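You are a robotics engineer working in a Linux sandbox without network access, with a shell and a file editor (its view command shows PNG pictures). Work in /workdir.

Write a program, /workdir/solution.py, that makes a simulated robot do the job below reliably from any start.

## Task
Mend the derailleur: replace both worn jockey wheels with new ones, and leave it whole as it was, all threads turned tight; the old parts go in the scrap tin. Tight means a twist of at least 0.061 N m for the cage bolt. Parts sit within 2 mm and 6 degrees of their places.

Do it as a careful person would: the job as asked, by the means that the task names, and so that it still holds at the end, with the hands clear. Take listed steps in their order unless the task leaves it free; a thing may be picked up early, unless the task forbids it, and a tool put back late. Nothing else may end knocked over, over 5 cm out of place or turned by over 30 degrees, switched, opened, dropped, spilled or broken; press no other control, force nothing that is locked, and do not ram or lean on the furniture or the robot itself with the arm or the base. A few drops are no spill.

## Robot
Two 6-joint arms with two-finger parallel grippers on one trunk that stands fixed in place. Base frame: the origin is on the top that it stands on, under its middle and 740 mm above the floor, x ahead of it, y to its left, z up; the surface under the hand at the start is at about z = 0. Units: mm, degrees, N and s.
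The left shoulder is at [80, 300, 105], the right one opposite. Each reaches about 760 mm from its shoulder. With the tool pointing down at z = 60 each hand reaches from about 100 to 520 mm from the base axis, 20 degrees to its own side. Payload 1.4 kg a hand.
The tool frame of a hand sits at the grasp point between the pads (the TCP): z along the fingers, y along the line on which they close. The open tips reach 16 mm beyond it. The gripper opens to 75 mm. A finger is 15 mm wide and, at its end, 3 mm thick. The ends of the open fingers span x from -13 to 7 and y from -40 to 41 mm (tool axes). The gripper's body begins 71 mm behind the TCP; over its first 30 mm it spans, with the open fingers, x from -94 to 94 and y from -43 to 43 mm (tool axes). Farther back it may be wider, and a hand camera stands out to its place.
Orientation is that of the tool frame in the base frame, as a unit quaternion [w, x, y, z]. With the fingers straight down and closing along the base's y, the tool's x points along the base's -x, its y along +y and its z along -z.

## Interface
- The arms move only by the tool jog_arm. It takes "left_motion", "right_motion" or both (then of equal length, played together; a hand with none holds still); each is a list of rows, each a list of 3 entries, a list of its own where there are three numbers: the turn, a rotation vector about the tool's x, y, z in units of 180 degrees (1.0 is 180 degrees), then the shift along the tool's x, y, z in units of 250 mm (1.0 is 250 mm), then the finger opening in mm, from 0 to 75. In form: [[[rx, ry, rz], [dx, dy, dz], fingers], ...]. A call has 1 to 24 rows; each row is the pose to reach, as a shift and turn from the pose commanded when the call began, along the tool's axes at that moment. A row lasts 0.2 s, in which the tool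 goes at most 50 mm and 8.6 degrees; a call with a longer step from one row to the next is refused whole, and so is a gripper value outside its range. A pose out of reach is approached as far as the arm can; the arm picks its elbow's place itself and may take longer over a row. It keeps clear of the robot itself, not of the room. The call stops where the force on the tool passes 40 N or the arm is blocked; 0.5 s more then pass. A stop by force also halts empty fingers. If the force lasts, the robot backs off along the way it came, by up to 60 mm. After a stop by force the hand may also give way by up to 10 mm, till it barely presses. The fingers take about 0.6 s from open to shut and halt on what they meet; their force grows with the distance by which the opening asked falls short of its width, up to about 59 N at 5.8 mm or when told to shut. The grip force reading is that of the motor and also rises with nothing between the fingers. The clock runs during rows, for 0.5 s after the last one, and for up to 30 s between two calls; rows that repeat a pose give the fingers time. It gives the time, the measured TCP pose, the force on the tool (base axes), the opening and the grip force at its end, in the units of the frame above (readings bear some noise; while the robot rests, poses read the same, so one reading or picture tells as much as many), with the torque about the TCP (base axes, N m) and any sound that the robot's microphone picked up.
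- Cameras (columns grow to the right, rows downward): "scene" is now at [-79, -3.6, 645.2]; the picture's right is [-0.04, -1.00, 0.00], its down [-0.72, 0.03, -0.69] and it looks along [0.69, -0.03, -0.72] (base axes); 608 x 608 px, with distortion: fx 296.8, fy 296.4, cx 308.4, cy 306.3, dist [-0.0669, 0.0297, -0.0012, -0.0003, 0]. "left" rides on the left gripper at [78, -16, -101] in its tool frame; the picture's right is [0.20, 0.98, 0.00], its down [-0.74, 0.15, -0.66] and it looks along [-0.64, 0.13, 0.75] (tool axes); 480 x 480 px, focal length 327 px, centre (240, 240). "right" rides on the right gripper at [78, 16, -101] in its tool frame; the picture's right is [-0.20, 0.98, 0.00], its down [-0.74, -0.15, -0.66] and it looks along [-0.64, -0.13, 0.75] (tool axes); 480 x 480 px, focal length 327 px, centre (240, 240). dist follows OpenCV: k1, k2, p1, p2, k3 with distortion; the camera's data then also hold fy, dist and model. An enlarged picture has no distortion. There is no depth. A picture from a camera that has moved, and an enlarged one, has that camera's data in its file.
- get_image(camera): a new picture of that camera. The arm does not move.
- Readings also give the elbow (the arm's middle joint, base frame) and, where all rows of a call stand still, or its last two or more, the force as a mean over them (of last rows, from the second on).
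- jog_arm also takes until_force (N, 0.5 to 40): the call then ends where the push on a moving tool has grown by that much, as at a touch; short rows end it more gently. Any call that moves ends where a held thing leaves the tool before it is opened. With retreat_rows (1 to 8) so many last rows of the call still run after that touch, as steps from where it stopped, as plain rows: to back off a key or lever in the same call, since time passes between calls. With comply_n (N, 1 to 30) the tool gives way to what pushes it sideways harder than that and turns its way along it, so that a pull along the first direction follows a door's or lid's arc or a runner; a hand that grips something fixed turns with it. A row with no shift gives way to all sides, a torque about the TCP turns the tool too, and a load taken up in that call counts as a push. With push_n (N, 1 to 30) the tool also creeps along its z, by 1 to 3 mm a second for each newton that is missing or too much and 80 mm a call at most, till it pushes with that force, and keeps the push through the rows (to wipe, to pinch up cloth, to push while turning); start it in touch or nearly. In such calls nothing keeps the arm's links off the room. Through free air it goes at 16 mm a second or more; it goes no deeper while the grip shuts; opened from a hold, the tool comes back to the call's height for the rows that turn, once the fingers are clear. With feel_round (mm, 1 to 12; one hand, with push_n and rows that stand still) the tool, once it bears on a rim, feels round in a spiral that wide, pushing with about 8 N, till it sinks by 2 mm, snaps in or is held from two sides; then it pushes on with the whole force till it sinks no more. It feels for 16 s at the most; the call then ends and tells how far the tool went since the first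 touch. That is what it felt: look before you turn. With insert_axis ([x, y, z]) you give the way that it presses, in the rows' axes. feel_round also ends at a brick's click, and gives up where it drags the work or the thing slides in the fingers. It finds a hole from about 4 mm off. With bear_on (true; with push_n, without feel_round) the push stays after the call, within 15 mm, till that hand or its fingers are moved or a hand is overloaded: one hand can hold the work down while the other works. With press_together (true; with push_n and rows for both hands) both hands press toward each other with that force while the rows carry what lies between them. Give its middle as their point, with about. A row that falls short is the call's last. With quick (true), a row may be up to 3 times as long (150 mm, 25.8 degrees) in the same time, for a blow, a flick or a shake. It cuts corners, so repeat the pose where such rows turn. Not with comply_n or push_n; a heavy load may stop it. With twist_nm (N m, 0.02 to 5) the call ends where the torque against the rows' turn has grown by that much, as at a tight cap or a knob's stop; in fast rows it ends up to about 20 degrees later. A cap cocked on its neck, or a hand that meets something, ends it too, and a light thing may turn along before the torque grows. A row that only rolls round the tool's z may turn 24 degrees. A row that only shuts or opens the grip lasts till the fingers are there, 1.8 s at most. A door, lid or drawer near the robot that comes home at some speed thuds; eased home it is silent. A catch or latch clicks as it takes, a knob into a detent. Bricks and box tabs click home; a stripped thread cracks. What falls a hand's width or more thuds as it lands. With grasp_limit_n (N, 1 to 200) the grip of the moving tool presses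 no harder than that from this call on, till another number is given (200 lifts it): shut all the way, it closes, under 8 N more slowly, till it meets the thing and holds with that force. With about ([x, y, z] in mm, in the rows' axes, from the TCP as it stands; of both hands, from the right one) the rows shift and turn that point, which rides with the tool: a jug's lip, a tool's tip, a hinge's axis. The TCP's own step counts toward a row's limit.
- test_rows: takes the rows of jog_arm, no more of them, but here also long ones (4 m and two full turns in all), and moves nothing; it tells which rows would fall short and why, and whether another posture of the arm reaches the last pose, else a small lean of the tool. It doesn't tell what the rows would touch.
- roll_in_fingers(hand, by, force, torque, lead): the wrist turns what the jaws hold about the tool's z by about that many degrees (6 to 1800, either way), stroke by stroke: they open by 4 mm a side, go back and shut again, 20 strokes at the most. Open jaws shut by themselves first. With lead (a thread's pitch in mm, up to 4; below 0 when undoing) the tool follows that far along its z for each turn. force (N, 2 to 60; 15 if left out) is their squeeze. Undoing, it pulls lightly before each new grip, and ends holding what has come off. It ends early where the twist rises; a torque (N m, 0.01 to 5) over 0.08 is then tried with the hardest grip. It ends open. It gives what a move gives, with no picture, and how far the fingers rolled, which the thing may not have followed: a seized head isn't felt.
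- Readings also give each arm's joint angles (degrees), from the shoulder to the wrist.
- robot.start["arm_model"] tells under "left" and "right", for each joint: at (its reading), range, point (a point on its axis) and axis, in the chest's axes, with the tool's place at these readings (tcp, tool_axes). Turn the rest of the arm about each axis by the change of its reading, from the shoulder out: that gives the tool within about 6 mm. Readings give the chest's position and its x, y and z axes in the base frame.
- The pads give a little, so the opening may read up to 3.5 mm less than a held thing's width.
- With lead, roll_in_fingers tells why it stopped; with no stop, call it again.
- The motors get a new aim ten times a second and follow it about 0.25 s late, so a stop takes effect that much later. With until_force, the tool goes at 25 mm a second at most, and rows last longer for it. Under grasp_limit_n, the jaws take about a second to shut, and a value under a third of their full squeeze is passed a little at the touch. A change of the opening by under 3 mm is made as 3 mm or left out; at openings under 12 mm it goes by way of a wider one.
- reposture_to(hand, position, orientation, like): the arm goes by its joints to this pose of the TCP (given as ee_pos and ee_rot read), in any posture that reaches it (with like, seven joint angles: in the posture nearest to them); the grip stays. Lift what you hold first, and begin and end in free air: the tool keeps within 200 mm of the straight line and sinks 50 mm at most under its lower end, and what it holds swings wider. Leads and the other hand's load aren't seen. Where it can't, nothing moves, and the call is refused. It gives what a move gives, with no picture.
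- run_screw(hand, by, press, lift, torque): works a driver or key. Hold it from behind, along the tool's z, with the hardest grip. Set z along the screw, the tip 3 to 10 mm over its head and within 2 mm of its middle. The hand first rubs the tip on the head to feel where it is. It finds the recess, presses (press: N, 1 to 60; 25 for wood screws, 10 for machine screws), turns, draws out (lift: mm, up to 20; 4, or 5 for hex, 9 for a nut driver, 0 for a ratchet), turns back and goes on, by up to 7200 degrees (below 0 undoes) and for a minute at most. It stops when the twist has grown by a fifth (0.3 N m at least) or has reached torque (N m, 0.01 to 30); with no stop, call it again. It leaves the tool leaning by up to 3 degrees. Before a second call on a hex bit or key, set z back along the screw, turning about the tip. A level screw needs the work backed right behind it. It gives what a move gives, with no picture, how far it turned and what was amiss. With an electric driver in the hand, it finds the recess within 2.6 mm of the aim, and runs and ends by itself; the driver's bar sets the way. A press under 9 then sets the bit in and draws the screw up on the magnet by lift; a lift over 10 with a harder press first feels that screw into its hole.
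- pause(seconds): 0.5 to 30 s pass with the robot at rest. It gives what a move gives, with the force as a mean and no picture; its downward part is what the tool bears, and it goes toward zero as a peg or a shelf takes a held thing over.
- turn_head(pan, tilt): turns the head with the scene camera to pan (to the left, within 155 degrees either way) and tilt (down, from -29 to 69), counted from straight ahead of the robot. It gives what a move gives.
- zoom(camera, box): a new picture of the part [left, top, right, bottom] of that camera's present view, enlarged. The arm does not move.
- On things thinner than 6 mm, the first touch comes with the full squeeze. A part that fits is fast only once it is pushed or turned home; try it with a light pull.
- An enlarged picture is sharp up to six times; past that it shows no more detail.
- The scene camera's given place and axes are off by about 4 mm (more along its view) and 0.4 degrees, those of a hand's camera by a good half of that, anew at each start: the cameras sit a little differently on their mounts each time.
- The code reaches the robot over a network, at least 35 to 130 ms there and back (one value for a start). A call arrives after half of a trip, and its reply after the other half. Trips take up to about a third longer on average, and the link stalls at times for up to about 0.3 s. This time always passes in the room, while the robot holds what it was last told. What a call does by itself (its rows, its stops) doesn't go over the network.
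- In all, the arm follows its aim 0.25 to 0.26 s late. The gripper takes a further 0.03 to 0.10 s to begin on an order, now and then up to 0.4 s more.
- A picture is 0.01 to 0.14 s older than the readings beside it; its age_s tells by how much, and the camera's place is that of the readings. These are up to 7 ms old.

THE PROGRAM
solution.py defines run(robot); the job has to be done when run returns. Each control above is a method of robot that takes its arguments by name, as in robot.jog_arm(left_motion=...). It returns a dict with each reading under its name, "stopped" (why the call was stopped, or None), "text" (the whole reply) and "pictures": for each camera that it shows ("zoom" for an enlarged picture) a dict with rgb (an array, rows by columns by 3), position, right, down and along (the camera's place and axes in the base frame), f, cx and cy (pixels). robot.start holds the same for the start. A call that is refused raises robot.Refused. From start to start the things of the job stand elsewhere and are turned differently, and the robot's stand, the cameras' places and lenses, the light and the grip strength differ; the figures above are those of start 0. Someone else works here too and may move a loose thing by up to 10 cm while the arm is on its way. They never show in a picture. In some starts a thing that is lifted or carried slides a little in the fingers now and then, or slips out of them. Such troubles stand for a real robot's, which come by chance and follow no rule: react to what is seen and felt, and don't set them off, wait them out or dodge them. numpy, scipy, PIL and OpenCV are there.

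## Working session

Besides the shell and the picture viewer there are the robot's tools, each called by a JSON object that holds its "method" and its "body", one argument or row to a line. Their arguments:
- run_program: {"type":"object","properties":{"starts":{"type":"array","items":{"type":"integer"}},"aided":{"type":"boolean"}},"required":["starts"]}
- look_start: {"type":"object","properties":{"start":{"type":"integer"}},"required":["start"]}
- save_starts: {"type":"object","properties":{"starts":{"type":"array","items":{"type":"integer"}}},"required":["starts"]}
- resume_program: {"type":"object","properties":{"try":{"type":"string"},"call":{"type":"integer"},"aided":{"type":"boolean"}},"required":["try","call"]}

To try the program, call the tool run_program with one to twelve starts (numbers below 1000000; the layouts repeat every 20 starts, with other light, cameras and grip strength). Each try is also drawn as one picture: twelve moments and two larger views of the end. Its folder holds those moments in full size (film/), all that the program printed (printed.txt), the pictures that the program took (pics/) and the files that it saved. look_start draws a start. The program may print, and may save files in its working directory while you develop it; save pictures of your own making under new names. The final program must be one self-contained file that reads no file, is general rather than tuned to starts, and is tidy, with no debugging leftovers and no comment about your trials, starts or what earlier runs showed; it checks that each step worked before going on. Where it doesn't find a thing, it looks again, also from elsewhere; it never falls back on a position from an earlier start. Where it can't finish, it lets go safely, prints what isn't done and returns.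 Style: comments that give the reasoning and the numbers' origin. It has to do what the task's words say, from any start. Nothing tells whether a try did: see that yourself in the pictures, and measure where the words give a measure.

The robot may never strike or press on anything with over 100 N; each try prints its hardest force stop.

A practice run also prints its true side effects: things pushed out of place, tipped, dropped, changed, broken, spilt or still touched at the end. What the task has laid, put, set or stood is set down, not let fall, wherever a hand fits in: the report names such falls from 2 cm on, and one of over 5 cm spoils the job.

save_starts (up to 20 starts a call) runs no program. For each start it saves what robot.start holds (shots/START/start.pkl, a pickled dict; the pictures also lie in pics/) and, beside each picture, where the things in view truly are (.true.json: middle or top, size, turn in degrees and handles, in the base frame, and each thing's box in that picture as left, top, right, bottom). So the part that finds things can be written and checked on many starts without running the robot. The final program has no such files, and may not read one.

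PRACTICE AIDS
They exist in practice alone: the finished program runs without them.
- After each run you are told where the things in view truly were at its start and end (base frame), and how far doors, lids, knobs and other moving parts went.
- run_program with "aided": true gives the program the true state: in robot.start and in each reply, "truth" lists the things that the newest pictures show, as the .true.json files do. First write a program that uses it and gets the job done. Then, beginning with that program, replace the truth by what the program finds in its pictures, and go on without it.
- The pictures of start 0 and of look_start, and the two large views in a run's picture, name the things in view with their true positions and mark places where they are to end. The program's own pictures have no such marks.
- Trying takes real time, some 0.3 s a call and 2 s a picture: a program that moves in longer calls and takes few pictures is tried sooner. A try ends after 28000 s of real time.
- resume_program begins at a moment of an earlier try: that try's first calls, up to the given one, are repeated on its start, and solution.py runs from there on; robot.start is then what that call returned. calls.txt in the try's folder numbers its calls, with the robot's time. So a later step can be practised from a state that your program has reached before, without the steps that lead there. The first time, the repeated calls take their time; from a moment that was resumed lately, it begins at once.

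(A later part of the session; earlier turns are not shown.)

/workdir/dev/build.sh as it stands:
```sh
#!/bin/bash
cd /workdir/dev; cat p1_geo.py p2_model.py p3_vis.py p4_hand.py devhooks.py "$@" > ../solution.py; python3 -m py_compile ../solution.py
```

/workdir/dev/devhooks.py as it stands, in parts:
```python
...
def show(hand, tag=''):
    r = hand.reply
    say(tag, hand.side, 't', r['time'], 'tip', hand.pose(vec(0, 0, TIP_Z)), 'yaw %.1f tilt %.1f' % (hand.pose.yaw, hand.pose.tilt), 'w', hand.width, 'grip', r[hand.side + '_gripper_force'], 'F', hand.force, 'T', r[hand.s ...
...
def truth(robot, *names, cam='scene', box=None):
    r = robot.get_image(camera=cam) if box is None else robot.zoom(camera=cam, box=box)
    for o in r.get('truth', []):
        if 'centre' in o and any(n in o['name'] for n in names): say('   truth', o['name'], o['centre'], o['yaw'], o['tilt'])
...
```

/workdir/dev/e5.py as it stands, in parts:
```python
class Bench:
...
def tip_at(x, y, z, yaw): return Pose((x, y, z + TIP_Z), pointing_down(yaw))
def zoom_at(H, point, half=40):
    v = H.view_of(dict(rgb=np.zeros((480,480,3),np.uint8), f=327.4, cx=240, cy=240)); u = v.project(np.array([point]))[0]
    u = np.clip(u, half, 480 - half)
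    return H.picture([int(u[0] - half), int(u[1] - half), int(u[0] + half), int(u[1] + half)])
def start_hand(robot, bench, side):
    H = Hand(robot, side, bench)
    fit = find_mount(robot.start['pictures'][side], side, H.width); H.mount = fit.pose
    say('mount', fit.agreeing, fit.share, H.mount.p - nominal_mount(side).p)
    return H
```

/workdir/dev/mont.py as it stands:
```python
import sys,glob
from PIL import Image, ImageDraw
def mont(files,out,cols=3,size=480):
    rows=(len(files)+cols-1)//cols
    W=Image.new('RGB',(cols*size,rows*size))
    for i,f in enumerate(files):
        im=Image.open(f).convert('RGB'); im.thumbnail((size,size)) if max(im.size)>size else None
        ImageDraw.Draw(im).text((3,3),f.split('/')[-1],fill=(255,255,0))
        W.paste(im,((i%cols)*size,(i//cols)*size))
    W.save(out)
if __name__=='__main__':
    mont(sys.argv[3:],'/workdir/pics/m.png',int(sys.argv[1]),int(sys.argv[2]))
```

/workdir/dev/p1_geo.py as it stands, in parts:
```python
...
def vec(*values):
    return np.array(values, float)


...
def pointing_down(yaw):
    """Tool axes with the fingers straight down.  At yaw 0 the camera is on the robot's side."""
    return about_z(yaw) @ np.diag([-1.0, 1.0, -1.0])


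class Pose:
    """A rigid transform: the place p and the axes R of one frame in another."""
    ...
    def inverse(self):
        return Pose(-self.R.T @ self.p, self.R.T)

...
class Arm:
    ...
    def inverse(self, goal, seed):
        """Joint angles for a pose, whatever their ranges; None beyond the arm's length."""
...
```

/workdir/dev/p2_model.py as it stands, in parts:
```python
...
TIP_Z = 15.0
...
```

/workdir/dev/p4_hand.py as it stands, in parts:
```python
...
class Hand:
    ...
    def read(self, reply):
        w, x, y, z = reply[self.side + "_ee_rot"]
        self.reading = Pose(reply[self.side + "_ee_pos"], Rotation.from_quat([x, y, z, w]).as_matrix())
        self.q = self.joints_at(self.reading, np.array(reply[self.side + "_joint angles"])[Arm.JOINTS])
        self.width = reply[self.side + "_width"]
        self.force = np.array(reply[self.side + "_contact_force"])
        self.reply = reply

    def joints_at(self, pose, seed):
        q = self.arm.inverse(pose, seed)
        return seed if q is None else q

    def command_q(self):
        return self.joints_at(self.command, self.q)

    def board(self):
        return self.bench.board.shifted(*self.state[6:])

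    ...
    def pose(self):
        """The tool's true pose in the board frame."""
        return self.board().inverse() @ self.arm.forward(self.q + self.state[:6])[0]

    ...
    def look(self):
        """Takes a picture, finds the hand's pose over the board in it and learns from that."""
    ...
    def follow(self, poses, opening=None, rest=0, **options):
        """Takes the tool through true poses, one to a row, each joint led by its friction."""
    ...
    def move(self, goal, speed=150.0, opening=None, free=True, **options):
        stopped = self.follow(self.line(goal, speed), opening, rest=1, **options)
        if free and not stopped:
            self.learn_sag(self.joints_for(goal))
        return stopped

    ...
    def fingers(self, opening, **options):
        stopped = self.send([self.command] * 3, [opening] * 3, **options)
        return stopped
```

```bash
cd /workdir/dev; cat p4_hand.py devhooks.py e5.py e5b.py
```

```text
# ----------------------------------------------------------------------------------------------
# Moving.
# ----------------------------------------------------------------------------------------------
class Trouble(Exception):
    """A step that could not be done."""


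def camera_of(picture):
    axes = np.array([picture["right"], picture["down"], picture["along"]]).T
    return Pose(picture["position"], turn(turn_of(axes)))


class Hand:
    """One arm, steered by where its camera shows it to be rather than by where it reads."""

    # Degrees by which friction lets each joint trail its command, either way.
    FRICTION = vec(0.24, 0.45, 0.5, 0.42, 0.35, 0.33)

    def __init__(self, robot, side, bench):
        self.robot, self.side, self.bench = robot, side, bench
        self.arm = Arm(robot.start, side)
        self.mount = nominal_mount(side)
        self.q = self.arm.at.copy()
        self.read(robot.start)
        self.opening = 75.0
        # The commanded pose is never read out; it is followed by adding up the rows.  It begins
        # with the fingers straight down.  sag is command minus reading with no friction acting.
        self.command = Pose(self.reading.p, pointing_down(0))
        self.sag = self.command_q() - self.q
        self.heading = np.zeros(6)
        # Kalman state: true minus read joint angles (degrees), and the error of the board's place.
        self.state = np.zeros(8)
        self.spread = np.diag(vec(2, 2, 3, 4, 2, 3, 10, 10) ** 2)
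        self.seen_at = None

    # -- where the hand is ----------------------------------------------------------------------
    def read(self, reply):
        w, x, y, z = reply[self.side + "_ee_rot"]
        self.reading = Pose(reply[self.side + "_ee_pos"], Rotation.from_quat([x, y, z, w]).as_matrix())
        self.q = self.joints_at(self.reading, np.array(reply[self.side + "_joint angles"])[Arm.JOINTS])
        self.width = reply[self.side + "_width"]
        self.force = np.array(reply[self.side + "_contact_force"])
        self.reply = reply

    def joints_at(self, pose, seed):
        q = self.arm.inverse(pose, seed)
        return seed if q is None else q

    def command_q(self):
        return self.joints_at(self.command, self.q)

    def board(self):
        return self.bench.board.shifted(*self.state[6:])

    @property
    def pose(self):
        """The tool's true pose in the board frame."""
        return self.board().inverse() @ self.arm.forward(self.q + self.state[:6])[0]

    def joints_for(self, pose, seed=None):
        """The readings at which the tool truly has a pose; None where the arm is too short."""
        q = self.arm.inverse(self.board() @ pose, (self.q if seed is None else seed) + self.state[:6])
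        return None if q is None else q - self.state[:6]

    def picture(self, box_=None):
        if box_ is None:
            picture = self.robot.get_image(camera=self.side)["pictures"][self.side]
        else:
            picture = self.robot.zoom(camera=self.side, box=box_)["pictures"]["zoom"]
        # The arm creeps on after a call; the picture's data hold the newest reading.
        self.reading = camera_of(picture) @ nominal_mount(self.side).inverse()
        self.q = self.joints_at(self.reading, self.q)
        return picture

    def view_of(self, picture):
        view = View(picture, self.pose @ self.mount)
        view.hide_fingers(self.pose, self.width)
        return view

    def look(self):
        """Takes a picture, finds the hand's pose over the board in it and learns from that."""
        view = self.view_of(self.picture())
        # Play in the gears is about 0.1 degrees; the bending of the arm changes along the way.
        moved = np.abs(self.q - self.seen_at).max() if self.seen_at is not None else 0.0
        self.spread[:6, :6] += np.eye(6) * (0.1 + min(0.5, 0.01 * moved)) ** 2
        tool, jacobian = self.arm.forward(self.q + self.state[:6])
        jacobian[:3] += np.cross(jacobian[3:].T, tool.R @ self.mount.p).T
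        to_board = np.kron(np.eye(2), self.board().R.T)
        slopes = to_board @ np.c_[np.radians(jacobian), -np.eye(6)[:, :2]]
        guess, spread = view.camera, slopes @ self.spread @ slopes.T
        solids, others = self.bench.landmarks(self)
        for lost in ([True] if self.seen_at is None else [False, True]):
            view.camera = guess
            fit = find_camera(view, solids, others, spread * (4 if lost else 1), lost)
            if fit.agreeing >= 60 and fit.share > 0.6:
                self.state += self.spread @ slopes.T @ np.linalg.solve(spread, guess.step_to(fit.pose))
                self.spread = np.linalg.inv(np.linalg.inv(self.spread) + slopes.T @ fit.information @ slopes)
                self.seen_at = self.q.copy()
                note_look(self, view, fit, guess)  # DEV
                return view
        note_look(self, view, fit, guess)  # DEV
        return None

    # -- moving it ------------------------------------------------------------------------------
    def send(self, commands, openings, **options):
        """Plays commanded poses as rows; the reason for a stop, if there was one."""
        for first in range(0, len(commands), 24):
            batch, rows = commands[first:first + 24], []
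            for command, opening in zip(batch, openings[first:]):
                row = self.command.inverse() @ command
                rows.append([list(turn_of(row.R) / np.pi), list(row.p / 250), float(opening)])
            reply = self.robot.jog_arm(**{self.side + "_motion": rows}, **options)
            self.read(reply)
            self.command, self.opening = batch[-1], rows[-1][2]
            if reply["stopped"] or "out of reach" in reply["text"]:
                self.forget_command()
                return reply["stopped"] or "out of reach"
        return None

    def forget_command(self):
        """After a stop or a built-in move, the command is taken to lie where the arm rests."""
        self.command, self.heading = self.arm.forward(self.q + self.sag)[0], np.zeros(6)

    def follow(self, poses, opening=None, rest=0, **options):
        """Takes the tool through true poses, one to a row, each joint led by its friction."""
        opening = self.opening if opening is None else opening
        q, path, last = self.q, [], self.command
        lead, commands = self.command_q() - self.q, []
        for pose in poses:
            goal = self.joints_for(pose, q)
            if goal is None or self.arm.margin(goal + self.sag) < 0.7:
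                raise Trouble("the %s hand cannot reach %s" % (self.side, np.round(pose.p)))
            # A joint that has next to nothing to do keeps its command, so that it stays put.
            going = np.abs(goal - q) > 0.03
            self.heading = np.where(going, np.sign(goal - q), self.heading)
            lead = np.where(going, self.sag + self.FRICTION * self.heading, lead)
            q = np.where(going, goal, q)
            command = self.arm.forward(q + lead)[0]
            step = last.step_to(command)
            parts = int(max(norm(step[:3]) / 48, np.degrees(norm(step[3:])) / 8.4)) + 1
            commands += [last.stepped(step * (k + 1) / parts) for k in range(parts)]
            last = command
        commands += [last] * rest
        before = self.q
        stopped = self.send(commands, [opening] * len(commands), **options)
        self.slid = np.abs(self.q - before) > 0.1
        return stopped

    def line(self, goal, speed=150.0, start=None):
        """Poses on the straight way to a goal, at a speed in mm/s; a row lasts 0.2 s."""
        start = start or self.pose
        step = start.step_to(goal)
        count = int(max(norm(step[:3]) / (0.2 * speed), np.degrees(norm(step[3:])) / 7)) + 1
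        return [start.stepped(step * (k + 1) / count) for k in range(count)]

    def learn_sag(self, goal_q):
        """After a free move: joints that slid show their sag; those that stuck need more lead."""
        error = goal_q - self.q
        self.sag += np.clip(np.where(self.slid, 0.7, 0.5) * error, -0.6, 0.6)

    def move(self, goal, speed=150.0, opening=None, free=True, **options):
        stopped = self.follow(self.line(goal, speed), opening, rest=1, **options)
        if free and not stopped:
            self.learn_sag(self.joints_for(goal))
        return stopped

    def settle(self, goal, within=0.5, tries=8):
        """Nudges the hand till, by its readings, its fingertips are that near a goal."""
        for _ in range(tries):
            miss = norm(self.pose(vec(0, 0, TIP_Z)) - goal(vec(0, 0, TIP_Z)))
            note_settle(self, goal)  # DEV
            if miss < within:
                break
            self.move(goal)
        return miss

    def fingers(self, opening, **options):
        stopped = self.send([self.command] * 3, [opening] * 3, **options)
        return stopped


# ---- development hooks ----
import pickle, time as _time
np.set_printoptions(precision=2, suppress=True, linewidth=200)
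LOOKS = []
VERBOSE = 1
def say(*a):
    with open('dev.txt', 'a') as f: print(*a, file=f)
def draw(view, fits, name):
    im = cv2.resize(view.rgb, None, fx=2, fy=2, interpolation=cv2.INTER_CUBIC)
    for fit in fits:
        if hasattr(fit, 'pixels'):
            for u, g in zip(fit.pixels, fit.agree):
                cv2.circle(im, tuple(int(v) for v in np.round((u * 2 + .5) * 16)), 22, (0, 255, 0) if g else (255, 0, 255), -1, cv2.LINE_AA, 4)
    cv2.imwrite(name, im[..., ::-1], [cv2.IMWRITE_JPEG_QUALITY, 90])
def note_look(hand, view, fit, guess):
    n = len(LOOKS); tip = hand.mount.inverse()(vec(0, 0, TIP_Z))
    LOOKS.append(dict(side=hand.side, rgb=view.rgb, f=view.f, centre=view.centre, p=view.camera.p, R=view.camera.R, mp=hand.mount.p, mR=hand.mount.R, width=hand.width, q=hand.q, t=hand.reply['time']))
    say('  look', n, hand.side, 't', hand.reply['time'], 'fit', fit.agreeing, round(fit.share, 2), 'tip', fit.pose(tip), 'surprise', fit.pose(tip) - guess(tip), 'yaw %.1f tilt %.1f' % (hand.pose.yaw, hand.pose.tilt), 'state', hand.state)
    draw(view, [fit], 'look%03d.jpg' % n)
def note_settle(hand, goal):
    if VERBOSE > 1: say('    settle', hand.pose(vec(0, 0, TIP_Z)) - goal(vec(0, 0, TIP_Z)), 'qerr', hand.joints_for(goal) - hand.q, 'sag', hand.sag)
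def show(hand, tag=''):
    r = hand.reply
    say(tag, hand.side, 't', r['time'], 'tip', hand.pose(vec(0, 0, TIP_Z)), 'yaw %.1f tilt %.1f' % (hand.pose.yaw, hand.pose.tilt), 'w', hand.width, 'grip', r[hand.side + '_gripper_force'], 'F', hand.force, 'T', r[hand.side + '_wrist_torque'], r['stopped'] or '', extra(r))
def extra(r):
    return ' | '.join(l for l in r['text'].split('\n') if not l.startswith(('left_', 'right_', 'time', 'chest', 'head', 'left joints', 'right joints')))
def truth(robot, *names, cam='scene', box=None):
    r = robot.get_image(camera=cam) if box is None else robot.zoom(camera=cam, box=box)
    for o in r.get('truth', []):
        if 'centre' in o and any(n in o['name'] for n in names): say('   truth', o['name'], o['centre'], o['yaw'], o['tilt'])
def save():
    pickle.dump(LOOKS, open('looks.pkl', 'wb'))
class Bench:
    def __init__(self, robot):
        b = [o for o in robot.start['truth'] if 'job board' in o['name']][0]['centre']
        self.board = Pose((b[0] + 8, b[1] - 6, 0))
        self.things = {'plate': (PLATE, PLATE_HOME), 'tin': (TIN, Pose((45, -215, 9)))}
        for i in (0, 1):
            self.things['worn', i] = (WORN, Pose((*POSTS[i], 50))); self.things['new', i] = (NEW, Pose((*PEGS[i], 25))); self.things['bolt', i] = (BOLT, Pose((*POSTS[i], 57)))
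    def landmarks(self, hand):
        return FIXTURES + DERAILLEUR + [s for m, p in self.things.values() for s in placed(m, p)], DRIVER
def tip_at(x, y, z, yaw): return Pose((x, y, z + TIP_Z), pointing_down(yaw))
def zoom_at(H, point, half=40):
    v = H.view_of(dict(rgb=np.zeros((480,480,3),np.uint8), f=327.4, cx=240, cy=240)); u = v.project(np.array([point]))[0]
    u = np.clip(u, half, 480 - half)
    return H.picture([int(u[0] - half), int(u[1] - half), int(u[0] + half), int(u[1] + half)])
def start_hand(robot, bench, side):
    H = Hand(robot, side, bench)
    fit = find_mount(robot.start['pictures'][side], side, H.width); H.mount = fit.pose
    say('mount', fit.agreeing, fit.share, H.mount.p - nominal_mount(side).p)
    return H
def run(robot):
    global VERBOSE; VERBOSE = 2
    try:
        bench = Bench(robot); H = start_hand(robot, bench, 'right')
        H.move(Pose(bench.board.inverse()(vec(280, -290, 135)), pointing_down(0)))
        H.move(tip_at(-45, -50, 105, 45)); H.look()
        g = tip_at(-40, -36, 80, 40); H.move(g, opening=20); H.look(); H.settle(g); H.look()
        g = tip_at(-40, -36, 67, 40); H.move(g, 40); H.settle(g); H.look(); H.settle(g)
        g = tip_at(-40, -36, 59, 40); H.move(g, 20); H.settle(g); H.look(); show(H)
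        zoom_at(H, (-40, -36, 60))
        H.fingers(0); show(H, 'shut'); H.look(); zoom_at(H, (-40, -36, 60))
        H.fingers(17); show(H, 'open')
        for k in range(4):
            r = robot.roll_in_fingers(hand='right', by=-360, force=40, lead=-0.8); H.read(r); H.forget_command(); show(H, 'rolled')
            H.look(); zoom_at(H, (-40, -36, 60)); truth(robot, 'bolt', 'plate', cam='right')
    finally: save()
```

View /workdir/start0/pics/000_scene.png

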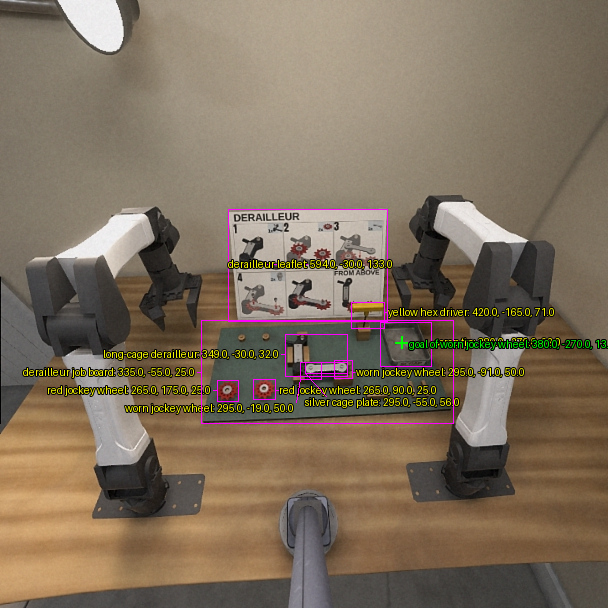

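```bash
cd /workdir; ls runs/007_start0 runs/007_start0/pics; cat runs/007_start0/dev.txt | cut -c1-260; cat runs/007_start0/calls.txt | cut -c1-200 | tail -50
```

```text
runs/007_start0:
calls.txt
dev.txt
film
film.png
look000.jpg
look001.jpg
look002.jpg
look003.jpg
look004.jpg
look005.jpg
look006.jpg
look007.jpg
look008.jpg
look009.jpg
looks.pkl
pics
printed.txt
solution.py

runs/007_start0/pics:
000_left.json
000_left.png
000_right.json
000_right.png
000_scene.json
000_scene.png
003_right.json
003_right.png
006_right.json
006_right.png
016_right.json
016_right.png
018_right.json
018_right.png
040_right.json
040_right.png
041_zoom.json
041_zoom.png
043_right.json
043_right.png
044_zoom.json
044_zoom.png
048_right.json
048_right.png
049_zoom.json
049_zoom.png
050_right.json
050_right.png
053_right.json
053_right.png
054_zoom.json
054_zoom.png
055_right.json
055_right.png
058_right.json
058_right.png
059_zoom.json
059_zoom.png
060_right.json
060_right.png
062_right.json
062_right.png
063_zoom.json
063_zoom.png
064_right.json
064_right.png
mount 79 0.8586956521739131 [0.6  3.08 0.7 ]
  look 0 right t 4.0 fit 285 0.93 tip [-35.48 -60.75 106.55] surprise [  8.32 -13.71  -3.18] yaw 45.1 tilt 2.3 state [ -1.25   0.97  -0.05   1.99   0.    -1.52 -10.07   2.17]
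  look 1 right t 6.1 fit 231 0.91 tip [-38.05 -37.55  79.36] surprise [-0.39 -1.45 -0.7 ] yaw 40.0 tilt 0.7 state [ -1.28   0.66   0.55   1.88  -0.02  -1.6  -11.33   2.05]
    settle [ 1.94 -1.55 -0.65] qerr [ 0.71  0.28 -0.45  0.56  0.62  0.73] sag [ 0.53 -0.69  1.56 -1.73  1.14  0.49]
    settle [0.14 0.08 2.5 ] qerr [ 0.08 -0.17  0.76 -0.77  0.17  0.17] sag [ 0.58 -0.81  2.09 -2.26  1.26  0.61]
    settle [ 0.15  0.42 -2.05] qerr [-0.21 -0.01 -0.43  0.56 -0.34 -0.22] sag [ 0.44 -0.82  1.79 -1.87  1.03  0.46]
    settle [-0.75 -0.41  0.22] qerr [ 0.13 -0.05  0.07 -0.26  0.33  0.21] sag [ 0.53 -0.84  1.84 -2.05  1.25  0.6 ]
    settle [ 0.8   0.87 -0.18] qerr [-0.17  0.    0.    0.26 -0.27 -0.08] sag [ 0.41 -0.84  1.84 -1.87  1.06  0.55]
    settle [-2.51 -2.57 -0.56] qerr [ 0.2   0.03 -0.31 -0.47  0.29  0.14] sag [ 0.55 -0.82  1.63 -2.2   1.27  0.65]
    settle [2.54 2.31 0.91] qerr [-0.16 -0.01  0.35  0.4  -0.36 -0.42] sag [ 0.44 -0.83  1.87 -1.93  1.02  0.35]
    settle [-2.17 -1.74 -0.8 ] qerr [ 0.14  0.   -0.29 -0.31  0.35  0.33] sag [ 0.54 -0.83  1.67 -2.14  1.26  0.58]
  look 2 right t 14.4 fit 224 0.91 tip [-39.13 -34.77  78.54] surprise [-0.26 -0.25 -0.43] yaw 39.9 tilt 0.5 state [ -1.13   0.62   0.71   1.83  -0.03  -1.48 -12.07   2.62]
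    settle [ 0.19 -0.35  0.12] qerr [ 0.12  0.13 -0.13  0.11  0.16  0.34] sag [ 0.51 -0.73  1.44 -1.66  1.22  0.6 ]
  look 3 right t 15.9 fit 193 0.88 tip [-39.9  -35.5   67.24] surprise [-0.37  1.1   0.21] yaw 40.5 tilt 0.4 state [ -0.97   0.68   0.57   1.82  -0.01  -1.5  -11.68   2.6 ]
    settle [0.1  0.5  0.24] qerr [-0.    0.3  -0.28  0.36  0.22  0.49] sag [ 0.51 -0.73  1.44 -1.66  1.22  0.6 ]
    settle [-0.53 -0.4   1.09] qerr [ 0.02  0.09  0.11 -0.29  0.01 -0.15] sag [ 0.52 -0.66  1.52 -1.86  1.23  0.5 ]
    settle [ 0.94 -0.15 -0.57] qerr [ 0.01  0.04 -0.15  0.3  -0.23 -0.04] sag [ 0.53 -0.64  1.42 -1.66  1.07  0.46]
    settle [-0.24 -0.2   1.6 ] qerr [ 0.01 -0.08  0.44 -0.55  0.06  0.2 ] sag [ 0.53 -0.7   1.72 -2.04  1.11  0.6 ]
    settle [ 0.5   0.06 -2.08] qerr [ 0.03  0.08 -0.54  0.69 -0.13 -0.39] sag [ 0.54 -0.65  1.35 -1.56  1.02  0.33]
    settle [-1.59  0.78  1.4 ] qerr [-0.28 -0.01  0.3  -0.48  0.05  0.02] sag [ 0.35 -0.65  1.55 -1.89  1.05  0.35]
    settle [ 0.37 -0.94 -0.52] qerr [ 0.07  0.03 -0.17  0.11 -0.13  0.23] sag [ 0.4  -0.63  1.44 -1.82  0.96  0.51]
    settle [-2.29  1.44 -0.41] qerr [-0.18 -0.01 -0.11 -0.04  0.4  -0.5 ] sag [ 0.27 -0.64  1.38 -1.85  1.24  0.16]
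    settle [-1.06  1.91  0.33] qerr [-0.27  0.12 -0.05  0.14  0.11 -0.44] sag [ 0.17 -0.52  1.41 -1.63  1.21 -0.03]
    settle [ 1.18 -2.87  1.65] qerr [ 0.33 -0.04  0.38 -0.66 -0.24  0.53] sag [ 0.4  -0.55  1.68 -2.09  1.05  0.34]
    settle [ 0.14  0.93 -0.21] qerr [-0.06  0.26 -0.32  0.49  0.04 -0.23] sag [ 0.35 -0.37  1.45 -1.75  1.07  0.18]
    settle [-0.27 -2.76  0.67] qerr [ 0.24  0.08 -0.02 -0.45 -0.1   0.4 ] sag [ 0.52 -0.31  1.44 -2.06  1.    0.46]
    settle [ 0.32  2.37 -0.32] qerr [-0.08  0.   -0.01  0.41  0.29 -0.26] sag [ 0.46 -0.31  1.43 -1.77  1.21  0.27]
    settle [ 1.29 -1.55 -0.1 ] qerr [ 0.26 -0.12  0.12 -0.12 -0.08  0.46] sag [ 0.65 -0.4   1.52 -1.86  1.15  0.6 ]
    settle [-0.2   1.08 -0.66] qerr [-0.13  0.02 -0.15  0.3   0.02 -0.19] sag [ 0.55 -0.38  1.41 -1.65  1.16  0.46]
    settle [-1.07 -1.42 -0.05] qerr [ 0.13  0.08 -0.17 -0.2   0.1  -0.04] sag [ 0.65 -0.34  1.32 -1.79  1.21  0.43]
  look 4 right t 33.6 fit 170 0.92 tip [-38.91 -36.46  58.24] surprise [ 0.92 -1.33 -0.32] yaw 40.2 tilt 0.7 state [ -1.27   0.61   0.75   1.79   0.11  -1.57 -11.76   1.91]
 right t 33.6 tip [-38.91 -36.46  58.24] yaw 40.2 tilt 0.7 w 19.5 grip 0.1 F [-0.6 -2.1  0.7] T [0.06, -0.01, -0.01]  
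shut right t 35.4 tip [-39.04 -35.95  58.11] yaw 40.4 tilt 0.5 w 7.0 grip 59.5 F [-2.4 -2.7 -0.2] T [0.05, -0.03, -0.04]  
  look 5 right t 35.4 fit 188 0.88 tip [-39.14 -35.85  58.27] surprise [-0.11  0.22  0.17] yaw 40.6 tilt 0.5 state [ -1.25   0.6    0.73   1.81   0.11  -1.6  -11.69   1.8 ]
open right t 37.2 tip [-38.89 -35.47  58.37] yaw 40.6 tilt 0.7 w 17.2 grip 0.0 F [-1.4 -0.6 -0.3] T [-0.03, 0.04, 0.06]  
rolled right t 113.9 tip [-44.23 -34.44  60.87] yaw 169.7 tilt 2.0 w 74.9 grip 0.0 F [ 0.1 -1.1  0.6] T [0.06, 0.04, 0.01]  fingers rolled: -103.0 | strokes: 5
  look 6 right t 113.9 fit 210 0.88 tip [-43.51 -36.59  59.58] surprise [ 0.13 -1.64 -1.77] yaw 169.8 tilt 1.8 state [ -1.3    0.66   0.98   1.89  -0.22  -1.69 -13.57   2.58]
   truth silver cage plate [295.0, -54.0, 56.0] -90.0 0
   truth cage bolt [295.0, -18.0, 57.0] -90.0 0
   truth cage bolt [295.0, -90.0, 57.0] 9.0 0
rolled right t 156.7 tip [-41.64 -34.19  58.76] yaw 143.3 tilt 1.9 w 7.0 grip 47.2 F [2.5 2.8 1.8] T [0.02, -0.01, -0.03] the arm has no room for the strokes fingers rolled: -9.0 | strokes: 3 | stopped: the arm has no room for the strokes
  look 7 right t 156.7 fit 278 0.9 tip [-41.1  -34.97  58.83] surprise [ 0.23 -0.3  -0.22] yaw 143.3 tilt 1.8 state [ -1.44   0.68   1.01   1.89  -0.23  -1.81 -13.39   2.29]
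   truth silver cage plate [295.0, -54.0, 56.0] -90.0 0
   truth cage bolt [295.0, -18.0, 57.0] -90.0 0
   truth cage bolt [295.0, -90.0, 57.0] 16.0 0
rolled right t 230.1 tip [-36.01 -37.26  59.27] yaw 162.8 tilt 2.0 w 74.5 grip 0.1 F [-0.9 -1.   1.1] T [-0.08, 0.03, -0.04]  fingers rolled: -3.0 | strokes: 3
  look 8 right t 230.1 fit 257 0.96 tip [-35.36 -37.99  59.77] surprise [ 0.27 -0.22  0.37] yaw 162.7 tilt 1.7 state [ -1.53   0.66   0.93   1.92  -0.34  -1.77 -13.4    2.6 ]
   truth silver cage plate [295.0, -54.0, 56.0] -90.0 0
   truth cage bolt [294.0, -90.0, 57.0] 18.0 0
rolled right t 235.1 tip [-26.34 -37.36  57.92] yaw 162.8 tilt 3.6 w 0.0 grip 23.1 F [1.8 0.5 1.2] T [0.0, -0.08, -0.02] the jaws are shut, and hold nothing fingers rolled: 0.0 | strokes: 0 | stopped: the jaws are shut, and hold nothing
  look 9 right t 235.1 fit 283 0.9 tip [-24.33 -37.82  58.43] surprise [ 1.53 -0.3   0.19] yaw 162.8 tilt 3.7 state [ -1.74   0.74   0.87   1.76  -0.04  -1.89 -12.78   2.18]
   truth silver cage plate [294.0, -54.0, 56.0] -91.0 0
   truth cage bolt [294.0, -18.0, 57.0] -90.0 0
   truth cage bolt [294.0, -90.0, 57.0] 18.0 0
6 7.4 s jog_arm
7 8.4 s jog_arm
8 9.4 s jog_arm
9 10.4 s jog_arm
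10 11.4 s jog_arm
11 12.4 s jog_arm
12 13.4 s jog_arm
13 14.4 s jog_arm
14 14.5 s get_image
15 15.9 s jog_arm
16 16.0 s get_image
17 17.2 s jog_arm
18 18.2 s jog_arm
19 19.2 s jog_arm
20 20.2 s jog_arm
21 21.2 s jog_arm
22 22.2 s jog_arm
23 23.2 s jog_arm
24 24.1 s jog_arm
25 25.5 s jog_arm
26 26.5 s jog_arm
27 27.5 s jog_arm
28 28.5 s jog_arm
29 29.5 s jog_arm
30 30.5 s jog_arm
31 31.5 s jog_arm
32 32.6 s jog_arm
33 33.6 s jog_arm
34 33.7 s get_image
35 34.0 s zoom
36 35.4 s jog_arm
37 35.5 s get_image
38 35.8 s zoom
39 37.2 s jog_arm
40 113.9 s roll_in_fingers
41 114.0 s get_image
42 114.3 s zoom
43 114.4 s get_image
44 156.7 s roll_in_fingers
45 156.8 s get_image
46 157.1 s zoom
47 157.2 s get_image
48 230.1 s roll_in_fingers
49 230.2 s get_image
50 230.5 s zoom
51 230.6 s get_image
52 235.1 s roll_in_fingers
53 235.1 s get_image
54 235.4 s zoom
55 235.5 s get_image
```

```bash
cd /workdir/dev; python3 - <<'E'
import re
s=open('p4_hand.py').read()
s=s.replace("FRICTION = vec(0.24, 0.45, 0.5, 0.42, 0.35, 0.33)","FRICTION = vec(0.16, 0.3, 0.28, 0.25, 0.2, 0.16)")
s=s.replace("""            self.read(reply)
            self.command, self.opening""","""            note_send(self, batch, options, reply)  # DEV
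            self.read(reply)
            self.command, self.opening""")
s=s.replace("self.slid = np.abs(self.q - before) > 0.1","self.slid = np.abs(self.q - before) > 0.8")
s=s.replace("self.sag += np.clip(np.where(self.slid, 0.7, 0.5) * error, -0.6, 0.6)","self.sag += np.clip(np.where(self.slid, 0.8, 0.0) * error, -0.8, 0.8)")
open('p4_hand.py','w').write(s)
s=open('devhooks.py').read()
s=s.replace("def save():\n","""SENDS = []
def note_send(hand, batch, options, reply):
    q0 = hand.q.copy(); c0 = hand.command_q(); cs = []; c = c0
    for b in batch: c = hand.joints_at(b, c); cs.append(c)
    hand.read(reply)
    SENDS.append(dict(side=hand.side, q0=q0, c0=c0, cs=np.array(cs), q1=hand.q.copy(), t=reply['time'], opt=options, w=hand.width, F=hand.force, T=reply[hand.side + '_wrist_torque'], stopped=reply['stopped']))
def save():
    pickle.dump(SENDS, open('sends.pkl', 'wb'))
""")
open('devhooks.py','w').write(s)
E
cat > e6.py <<'E'
def arc(H, x, y, z0, z1, a, b, step=8):
    n = int(abs(b - a) / step) + 1
    return [tip_at(x, y, z0 + (z1 - z0) * (k + 1) / n, a + (b - a) * (k + 1) / n) for k in range(n)]
def run(robot):
    try:
        bench = Bench(robot); H = start_hand(robot, bench, 'right')
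        H.move(Pose(bench.board.inverse()(vec(280, -290, 135)), pointing_down(0)))
        H.move(tip_at(-45, -50, 105, 45)); H.look()
        X, Y = -40, -36; A, B = -40, 140
        H.move(tip_at(X, Y, 80, 45), opening=20); H.look()
        H.move(tip_at(X, Y, 75, B)); H.look()
        z = 59.3
        for k in range(11):
            H.follow(arc(H, X, Y, H.pose.p[2] - TIP_Z, z + 8, H.pose.yaw, A), opening=18, rest=1); show(H, 'back'); H.look()
            H.move(tip_at(X, Y, z, A), 30); show(H, 'down')
            H.fingers(0, grasp_limit_n=30); H.fingers(0); show(H, 'shut')
            if k in (0, 4, 8): zoom_at(H, (X, Y, 60))
            H.follow(arc(H, X, Y, z, z + .2, A, (A + B) / 2), rest=1); show(H, 'half')
            H.follow(arc(H, X, Y, z + .2, z + .4, (A + B) / 2, B), rest=1); show(H, 'full'); H.look(); z += .4
            H.fingers(18); show(H, 'open'); zoom_at(H, (X, Y, 60)); truth(robot, 'bolt', 'plate', cam='right')
            H.move(tip_at(X, Y, z + 8, B), 60)
    finally: save()
E
./build.sh e5.py e6.py
```

```text
(no output)
```

{"method": "run_program", "body": {
  "starts": [0],
  "aided": true
}}

```text
start 0: the program ran to its end; ended at 226 s after 146 calls; force stops 0; side effects: none; picture: runs/008_start0/film.png
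truly, at the start (base frame, mm): red jockey wheel middle [265.0, 90.0, 25.0], turned -90.0 degrees; red jockey wheel middle [265.0, 175.0, 25.0], turned -90.0 degrees; silver cage plate middle [295.0, -55.0, 56.0], turned -90.0 degrees; worn jockey wheel middle [295.0, -19.0, 50.0], turned -90.0 degrees; worn jockey wheel middle [295.0, -91.0, 50.0], turned -90.0 degrees; scrap tin top [380.0, -270.0, 13.0], turned -90.0 degrees; scrap tin middle [380.0, -270.0, 22.0], turned -90.0 degrees; yellow hex driver middle [420.0, -165.0, 71.0], turned -90.0 degrees; derailleur job board middle [335.0, -55.0, 25.0], turned -90.0 degrees; long-cage derailleur middle [349.0, -30.0, 32.0], turned -90.0 degrees; derailleur leaflet middle [594.0, -30.0, 133.0], turned -91.0 degrees
truly, at the end (base frame, mm): red jockey wheel middle [265.0, 90.0, 25.0], turned -90.0 degrees; red jockey wheel middle [265.0, 175.0, 25.0], turned -90.0 degrees; silver cage plate middle [295.0, -54.0, 56.0], turned -91.0 degrees; cage bolt middle [295.0, -18.0, 57.0], turned -91.0 degrees; cage bolt middle [294.0, -90.0, 61.0], turned 109.0 degrees; worn jockey wheel middle [295.0, -18.0, 50.0], turned -91.0 degrees; worn jockey wheel middle [294.0, -90.0, 50.0], turned -91.0 degrees; scrap tin top [380.0, -270.0, 13.0], turned -90.0 degrees; derailleur job board middle [335.0, -55.0, 25.0], turned -90.0 degrees; long-cage derailleur middle [348.0, -30.0, 32.0], turned -91.0 degrees; scrap tin middle [380.0, -270.0, 22.0], turned -90.0 degrees; derailleur leaflet middle [594.0, -30.0, 133.0], turned -91.0 degrees
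```

```bash
cd /workdir; grep -v "silver cage\|-18.0, 57" runs/008_start0/dev.txt | sed 's/state.*//; s/right//' | cut -c1-170; python3 dev/mont.py 5 300 runs/008_start0/pics/*zoom.png
```

```text
mount 79 0.8586956521739131 [0.6  3.08 0.7 ]
  look 0  t 4.0 fit 283 0.94 tip [-35.52 -60.8  106.76] surprise [  8.11 -13.95  -3.35] yaw 44.8 tilt 1.8 
  look 1  t 6.1 fit 216 0.87 tip [-39.46 -36.38  82.26] surprise [-0.11 -1.43 -0.54] yaw 45.3 tilt 0.8 
  look 2  t 10.1 fit 269 0.91 tip [-41.69 -36.64  71.16] surprise [ 0.1  -1.69 -1.62] yaw 139.8 tilt 1.2 
back  t 15.7 tip [-43.56 -35.51  63.94] yaw -40.0 tilt 0.8 w 19.5 grip 0.0 F [2.8 1.6 0.7] T [-0.03, 0.05, 0.0]  
  look 3  t 15.7 fit 272 0.93 tip [-42.68 -32.55  65.55] surprise [0.5  3.07 1.6 ] yaw -39.6 tilt 0.4 
down  t 17.2 tip [-42.94 -36.08  57.81] yaw -39.7 tilt 0.4 w 19.5 grip 0.1 F [-2.  -2.2 -0.4] T [0.08, 0.01, 0.01]  
shut  t 20.0 tip [-42.5  -35.42  57.97] yaw -39.7 tilt 0.5 w 7.0 grip 49.1 F [-1.4 -0.2  1.6] T [0.04, -0.04, 0.01]  
half  t 23.3 tip [-41.29 -35.05  60.07] yaw 49.6 tilt 0.5 w 7.0 grip 49.3 F [2.4 1.2 0. ] T [-0.04, 0.01, -0.05]  
full  t 26.5 tip [-39.86 -33.54  60.9 ] yaw 139.8 tilt 0.7 w 7.0 grip 49.3 F [1.5 2.3 0.5] T [0.01, -0.07, -0.09]  
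  look 4  t 26.5 fit 254 0.84 tip [-38.84 -37.7   59.56] surprise [ 0.67 -3.41 -1.46] yaw 139.7 tilt 0.8 
open  t 28.6 tip [-39.36 -36.73  59.43] yaw 139.7 tilt 0.5 w 17.9 grip 0.0 F [2.6 1.8 1.3] T [-0.02, -0.04, 0.0]  
   truth cage bolt [295.0, -92.0, 57.0] 91.0 0
back  t 35.2 tip [-41.2  -33.76  65.07] yaw -40.0 tilt 0.5 w 17.9 grip 0.1 F [ 1.4  1.6 -0.2] T [0.02, 0.0, 0.04]  
  look 5  t 35.2 fit 282 0.84 tip [-39.89 -30.31  66.84] surprise [0.68 3.36 1.74] yaw -39.8 tilt 0.8 
down  t 36.8 tip [-41.71 -34.04  58.96] yaw -39.8 tilt 0.6 w 17.9 grip 0.1 F [-1.9 -0.7  0.1] T [-0.03, 0.02, -0.06]  
shut  t 39.6 tip [-42.16 -34.89  58.51] yaw -39.7 tilt 0.5 w 7.0 grip 40.9 F [-0.8 -0.8  0.1] T [-0.09, -0.03, -0.02]  
half  t 42.8 tip [-41.69 -35.61  60.61] yaw 49.6 tilt 0.4 w 7.0 grip 40.5 F [2.3 0.6 0. ] T [-0.01, 0.03, -0.07]  
full  t 46.0 tip [-39.17 -33.28  61.  ] yaw 139.7 tilt 0.7 w 7.0 grip 40.0 F [3.4 0.5 0.3] T [0.01, 0.03, -0.05]  
  look 6  t 46.0 fit 253 0.85 tip [-38.77 -37.8   59.37] surprise [-0.02 -3.71 -1.76] yaw 139.6 tilt 0.4 
open  t 47.7 tip [-39.89 -36.51  58.75] yaw 139.6 tilt 0.5 w 17.9 grip 0.0 F [1.8 2.6 0.1] T [0.01, -0.01, -0.07]  
   truth cage bolt [294.0, -19.0, 57.0] -90.0 0
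   truth cage bolt [294.0, -91.0, 58.0] -87.0 0
back  t 54.3 tip [-40.04 -33.35  66.71] yaw -39.9 tilt 0.5 w 17.9 grip 0.1 F [4.5 4.3 1.9] T [-0.1, 0.0, 0.0]  
  look 7  t 54.3 fit 311 0.9 tip [-38.89 -29.99  68.31] surprise [0.87 3.38 1.86] yaw -39.6 tilt 1.0 
down  t 55.9 tip [-42.92 -34.44  58.72] yaw -39.9 tilt 0.6 w 17.9 grip 0.0 F [-0.8  1.   1.4] T [-0.09, 0.05, 0.04]  
shut  t 58.8 tip [-42.92 -34.48  58.65] yaw -39.8 tilt 0.6 w 7.0 grip 31.6 F [-0.3 -0.4  0.6] T [-0.01, -0.04, -0.01]  
half  t 62.0 tip [-41.19 -35.15  62.14] yaw 50.0 tilt 0.3 w 7.0 grip 31.3 F [ 2.6  1.2 -0.1] T [-0.05, 0.01, -0.04]  
full  t 65.3 tip [-38.41 -33.39  61.72] yaw 139.9 tilt 0.6 w 7.0 grip 30.9 F [3.1 2.9 0.4] T [-0.03, 0.02, -0.03]  
  look 8  t 65.3 fit 219 0.75 tip [-38.67 -37.2   59.61] surprise [-0.3  -3.2  -2.19] yaw 139.6 tilt 0.5 
open  t 66.8 tip [-39.96 -36.55  60.12] yaw 139.7 tilt 0.2 w 17.9 grip 0.1 F [1.9 1.4 0.3] T [-0.03, -0.02, -0.04]  
   truth cage bolt [294.0, -19.0, 57.0] -90.0 0
   truth cage bolt [294.0, -91.0, 58.0] 94.0 0
back  t 73.4 tip [-40.13 -33.24  68.92] yaw -39.9 tilt 0.6 w 17.9 grip 0.1 F [2.6 1.8 0.5] T [-0.02, 0.05, 0.01]  
  look 9  t 73.4 fit 312 0.89 tip [-38.89 -30.48  71.15] surprise [0.72 2.58 2.04] yaw -39.6 tilt 1.2 
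down  t 75.0 tip [-41.34 -31.86  63.36] yaw -39.6 tilt 0.9 w 17.9 grip 0.1 F [-0.7 -0.3  1. ] T [-0.01, 0.02, 0.0]  
shut  t 78.0 tip [-43.48 -33.34  60.13] yaw -39.8 tilt 0.5 w 7.0 grip 38.0 F [-1.5 -0.7  0.8] T [0.02, -0.06, -0.05]  
half  t 81.2 tip [-42.72 -36.59  62.14] yaw 49.7 tilt 0.3 w 7.0 grip 39.0 F [ 1.7 -0.2 -1.5] T [-0.01, 0.0, -0.05]  
full  t 84.5 tip [-37.25 -34.19  62.54] yaw 139.6 tilt 0.8 w 7.0 grip 38.1 F [ 1.9  0.2 -0.1] T [0.02, 0.05, -0.03]  
  look 10  t 84.5 fit 259 0.9 tip [-37.43 -38.48  60.94] surprise [-0.26 -3.72 -2.  ] yaw 139.4 tilt 0.3 
open  t 86.2 tip [-40.13 -35.9   60.27] yaw 139.7 tilt 0.1 w 17.9 grip 0.1 F [ 1.4  1.3 -1.1] T [0.02, -0.04, -0.04]  
   truth cage bolt [295.0, -19.0, 57.0] -90.0 0
   truth cage bolt [294.0, -91.0, 58.0] -84.0 0
back  t 92.8 tip [-40.37 -33.78  68.25] yaw -40.1 tilt 0.4 w 17.9 grip 0.1 F [1.8 1.7 0.9] T [-0.02, 0.01, 0.07]  
  look 11  t 92.8 fit 325 0.94 tip [-38.74 -30.72  70.08] surprise [0.99 3.05 1.81] yaw -39.7 tilt 0.9 
down  t 94.4 tip [-40.95 -33.02  61.53] yaw -39.7 tilt 0.6 w 17.9 grip 0.0 F [-1.7 -1.3  0.3] T [0.0, 0.01, -0.01]  
shut  t 97.2 tip [-42.28 -34.59  61.04] yaw -39.6 tilt 0.4 w 7.0 grip 40.3 F [0.2 0.  1.6] T [-0.09, 0.02, 0.04]  
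half  t 100.7 tip [-41.14 -34.45  63.06] yaw 49.9 tilt 0.6 w 7.0 grip 40.1 F [1.6 0.1 0.9] T [-0.03, 0.05, -0.05]  
full  t 103.9 tip [-38.8  -33.12  63.17] yaw 140.0 tilt 1.0 w 7.0 grip 40.1 F [2.2 1.5 0.5] T [-0.02, -0.03, -0.02]  
  look 12  t 103.9 fit 280 0.9 tip [-39.31 -36.75  61.87] surprise [-0.86 -3.23 -1.52] yaw 139.9 tilt 0.3 
open  t 105.6 tip [-39.92 -35.96  61.66] yaw 140.0 tilt 0.3 w 17.9 grip 0.1 F [1.9 1.6 1.5] T [0.0, -0.06, 0.03]  
   truth cage bolt [295.0, -19.0, 57.0] -90.0 0
   truth cage bolt [294.0, -91.0, 59.0] 97.0 0
back  t 113.0 tip [-40.44 -33.37  70.14] yaw -40.1 tilt 0.5 w 17.9 grip 0.0 F [1.8 1.4 0.9] T [-0.04, 0.04, 0.02]  
  look 13  t 113.0 fit 341 0.95 tip [-38.84 -30.61  71.77] surprise [1.26 2.93 1.49] yaw -39.8 tilt 0.8 
down  t 114.6 tip [-42.25 -32.72  64.02] yaw -39.8 tilt 0.5 w 17.9 grip 0.0 F [-0.2  0.9  1.8] T [0.01, 0.03, -0.02]  
shut  t 117.4 tip [-43.41 -34.02  60.57] yaw -39.9 tilt 0.5 w 7.0 grip 47.8 F [-1.  -1.2  0.8] T [0.03, 0.01, 0.01]  
half  t 120.6 tip [-42.01 -35.77  62.76] yaw 49.6 tilt 0.4 w 7.0 grip 47.6 F [ 0.7 -0.7 -0.3] T [0.05, -0.06, -0.06]  
full  t 123.8 tip [-38.5  -33.65  63.02] yaw 139.8 tilt 1.0 w 7.0 grip 47.8 F [1.8 1.4 0.9] T [-0.13, 0.08, -0.09]  
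  look 14  t 123.8 fit 262 0.86 tip [-38.54 -37.79  61.65] surprise [-0.48 -3.48 -1.64] yaw 139.7 tilt 0.4 
open  t 125.5 tip [-39.6  -36.96  61.2 ] yaw 139.8 tilt 0.2 w 17.9 grip 0.1 F [ 2.   1.3 -0.1] T [-0.01, -0.05, -0.01]  
   truth cage bolt [295.0, -19.0, 57.0] -90.0 0
   truth cage bolt [294.0, -91.0, 59.0] -83.0 0
back  t 132.9 tip [-39.79 -32.77  71.15] yaw -39.7 tilt 0.4 w 17.9 grip 0.2 F [3.2 2.8 1. ] T [-0.02, -0.01, 0.07]  
  look 15  t 132.9 fit 320 0.92 tip [-38.04 -29.51  72.88] surprise [1.11 2.98 1.59] yaw -39.5 tilt 1.0 
down  t 134.7 tip [-38.83 -32.1   65.1 ] yaw -40.1 tilt 0.9 w 17.9 grip 0.0 F [-0.3  0.8  1.6] T [-0.03, 0.01, -0.02]  
shut  t 137.5 tip [-41.53 -34.6   63.97] yaw -40.1 tilt 0.6 w 6.2 grip 38.2 F [0.3 0.  2.5] T [-0.04, 0.04, 0.0]  
half  t 140.7 tip [-40.18 -34.8   66.28] yaw 49.6 tilt 0.7 w 6.2 grip 38.4 F [ 1.7 -0.5 -0.2] T [0.04, -0.01, -0.04]  
full  t 143.9 tip [-38.55 -32.75  66.18] yaw 139.9 tilt 1.1 w 6.2 grip 38.4 F [2.6 1.3 1.7] T [-0.02, 0.11, -0.02]  
  look 16  t 143.9 fit 288 0.9 tip [-39.27 -36.69  64.77] surprise [-0.98 -3.46 -1.73] yaw 139.5 tilt 0.5 
open  t 145.6 tip [-40.99 -36.24  63.6 ] yaw 139.6 tilt 0.6 w 18.3 grip 0.2 F [2.  2.  0.4] T [-0.02, -0.05, -0.06]  
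   truth cage bolt [295.0, -19.0, 57.0] -90.0 0
   truth cage bolt [295.0, -91.0, 60.0] 109.0 0
back  t 152.2 tip [-41.04 -33.72  69.32] yaw -40.0 tilt 0.5 w 18.3 grip 0.1 F [ 0.4  0.3 -1.5] T [0.01, -0.01, 0.03]  
  look 17  t 152.2 fit 329 0.94 tip [-38.51 -31.39  70.82] surprise [1.84 2.33 1.29] yaw -39.8 tilt 0.8 
down  t 153.8 tip [-39.9  -32.56  64.68] yaw -39.8 tilt 0.8 w 18.3 grip 0.1 F [-0.2 -0.2  1.1] T [-0.02, 0.0, -0.01]  
shut  t 156.8 tip [-42.23 -34.13  63.8 ] yaw -39.6 tilt 0.5 w 6.2 grip 31.4 F [0.6 1.1 2.5] T [-0.09, 0.03, -0.03]  
half  t 160.1 tip [-40.68 -36.24  65.49] yaw 50.0 tilt 0.2 w 6.2 grip 32.1 F [1.2 0.2 0.8] T [-0.02, 0.04, -0.03]  
full  t 163.3 tip [-36.76 -33.93  65.8 ] yaw 139.7 tilt 1.1 w 6.2 grip 31.9 F [2.6 1.7 2.3] T [0.0, -0.03, -0.02]  
  look 18  t 163.3 fit 277 0.9 tip [-37.7  -37.75  64.48] surprise [-0.99 -3.09 -1.31] yaw 139.5 tilt 0.4 
open  t 165.0 tip [-39.17 -35.98  64.44] yaw 139.6 tilt 0.3 w 18.3 grip 0.0 F [2.3 0.8 1.4] T [-0.03, -0.06, 0.0]  
   truth cage bolt [295.0, -90.0, 60.0] -71.0 0
back  t 172.4 tip [-41.52 -33.68  70.16] yaw -39.7 tilt 0.3 w 18.3 grip 0.1 F [2.1 1.1 0.7] T [0.0, 0.04, 0.02]  
  look 19  t 172.4 fit 315 0.96 tip [-39.86 -30.81  71.37] surprise [1.2  2.71 1.12] yaw -39.3 tilt 0.8 
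down  t 173.9 tip [-40.76 -33.65  64.32] yaw -39.9 tilt 0.6 w 18.3 grip 0.1 F [-1.   0.7  1. ] T [-0.01, 0.01, 0.04]  
shut  t 176.9 tip [-41.25 -34.76  62.94] yaw -40.1 tilt 0.5 w 6.2 grip 28.7 F [-0.2 -0.6  1.9] T [-0.07, -0.01, 0.0]  
half  t 180.2 tip [-40.49 -34.09  65.44] yaw 49.7 tilt 0.9 w 6.2 grip 29.4 F [1.5 0.6 1.3] T [-0.01, 0.08, -0.05]  
full  t 183.5 tip [-39.18 -32.14  65.58] yaw 139.9 tilt 1.4 w 6.2 grip 28.6 F [3.2 3.  2.6] T [-0.06, 0.11, -0.03]  
  look 20  t 183.5 fit 288 0.9 tip [-40.   -35.98  64.23] surprise [-1.15 -3.15 -1.51] yaw 139.7 tilt 0.9 
open  t 185.2 tip [-40.6  -35.5   63.82] yaw 139.7 tilt 0.7 w 18.3 grip 0.0 F [3.1 2.1 1.1] T [0.02, -0.02, -0.04]  
   truth cage bolt [294.0, -90.0, 60.0] 109.0 0
back  t 191.8 tip [-39.13 -32.67  71.81] yaw -39.5 tilt 0.4 w 18.3 grip 0.0 F [2.8 2.3 0.9] T [-0.05, -0.01, 0.02]  
  look 21  t 191.8 fit 325 0.93 tip [-37.22 -30.18  72.86] surprise [1.52 2.47 1.16] yaw -39.2 tilt 1.0 
down  t 193.3 tip [-40.21 -34.3   63.25] yaw -40.0 tilt 0.4 w 18.3 grip 0.1 F [1.4 2.  0.6] T [-0.01, 0.06, -0.02]  
shut  t 196.1 tip [-41.17 -35.76  63.42] yaw -40.1 tilt 0.4 w 6.2 grip 54.7 F [0.6 1.2 0.4] T [0.01, 0.02, 0.0]  
half  t 199.3 tip [-39.92 -33.25  65.75] yaw 49.8 tilt 0.5 w 6.2 grip 53.8 F [-0.2 -1.1 -0.5] T [0.02, 0.02, -0.05]  
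full  t 202.5 tip [-40.05 -32.17  66.08] yaw 139.6 tilt 1.0 w 6.2 grip 54.7 F [1.5 1.7 0.2] T [-0.04, 0.05, -0.05]  
  look 22  t 202.5 fit 293 0.91 tip [-40.96 -35.41  64.59] surprise [-1.28 -2.69 -1.82] yaw 139.5 tilt 1.1 
open  t 204.2 tip [-41.56 -35.18  64.2 ] yaw 139.5 tilt 0.9 w 17.9 grip 0.1 F [ 1.   1.7 -0.1] T [0.02, -0.03, -0.04]  
   truth cage bolt [295.0, -19.0, 57.0] -90.0 0
   truth cage bolt [294.0, -91.0, 61.0] -71.0 0
back  t 211.7 tip [-40.35 -34.95  71.27] yaw -39.9 tilt 0.4 w 17.9 grip 0.0 F [2.1 1.6 1.6] T [0.01, 0.01, 0.02]  
  look 23  t 211.7 fit 299 0.89 tip [-37.84 -32.68  73.23] surprise [1.93 2.03 1.79] yaw -39.7 tilt 1.0 
down  t 213.2 tip [-40.65 -33.93  65.81] yaw -40.0 tilt 0.7 w 17.9 grip 0.2 F [0.4 0.2 1.2] T [0.01, 0.02, 0.03]  
shut  t 216.2 tip [-41.33 -34.56  65.08] yaw -40.0 tilt 0.6 w 6.2 grip 34.6 F [1.8 0.9 3.4] T [-0.08, 0.06, -0.02]  
half  t 219.4 tip [-40.59 -33.97  67.16] yaw 49.6 tilt 0.8 w 6.2 grip 34.7 F [ 0.4 -0.4  0.4] T [0.03, 0.01, -0.01]  
full  t 222.6 tip [-38.64 -32.53  67.29] yaw 139.6 tilt 1.2 w 6.2 grip 34.0 F [2.9 1.6 2.2] T [-0.02, 0.06, -0.02]  
  look 24  t 222.6 fit 289 0.9 tip [-39.96 -35.92  65.6 ] surprise [-1.76 -2.69 -1.78] yaw 139.5 tilt 0.8 
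open  t 224.3 tip [-42.43 -36.7   63.46] yaw 139.7 tilt 0.6 w 18.3 grip 0.0 F [1.9 1.7 0.5] T [-0.02, -0.03, -0.02]  
   truth cage bolt [294.0, -90.0, 61.0] 109.0 0
```

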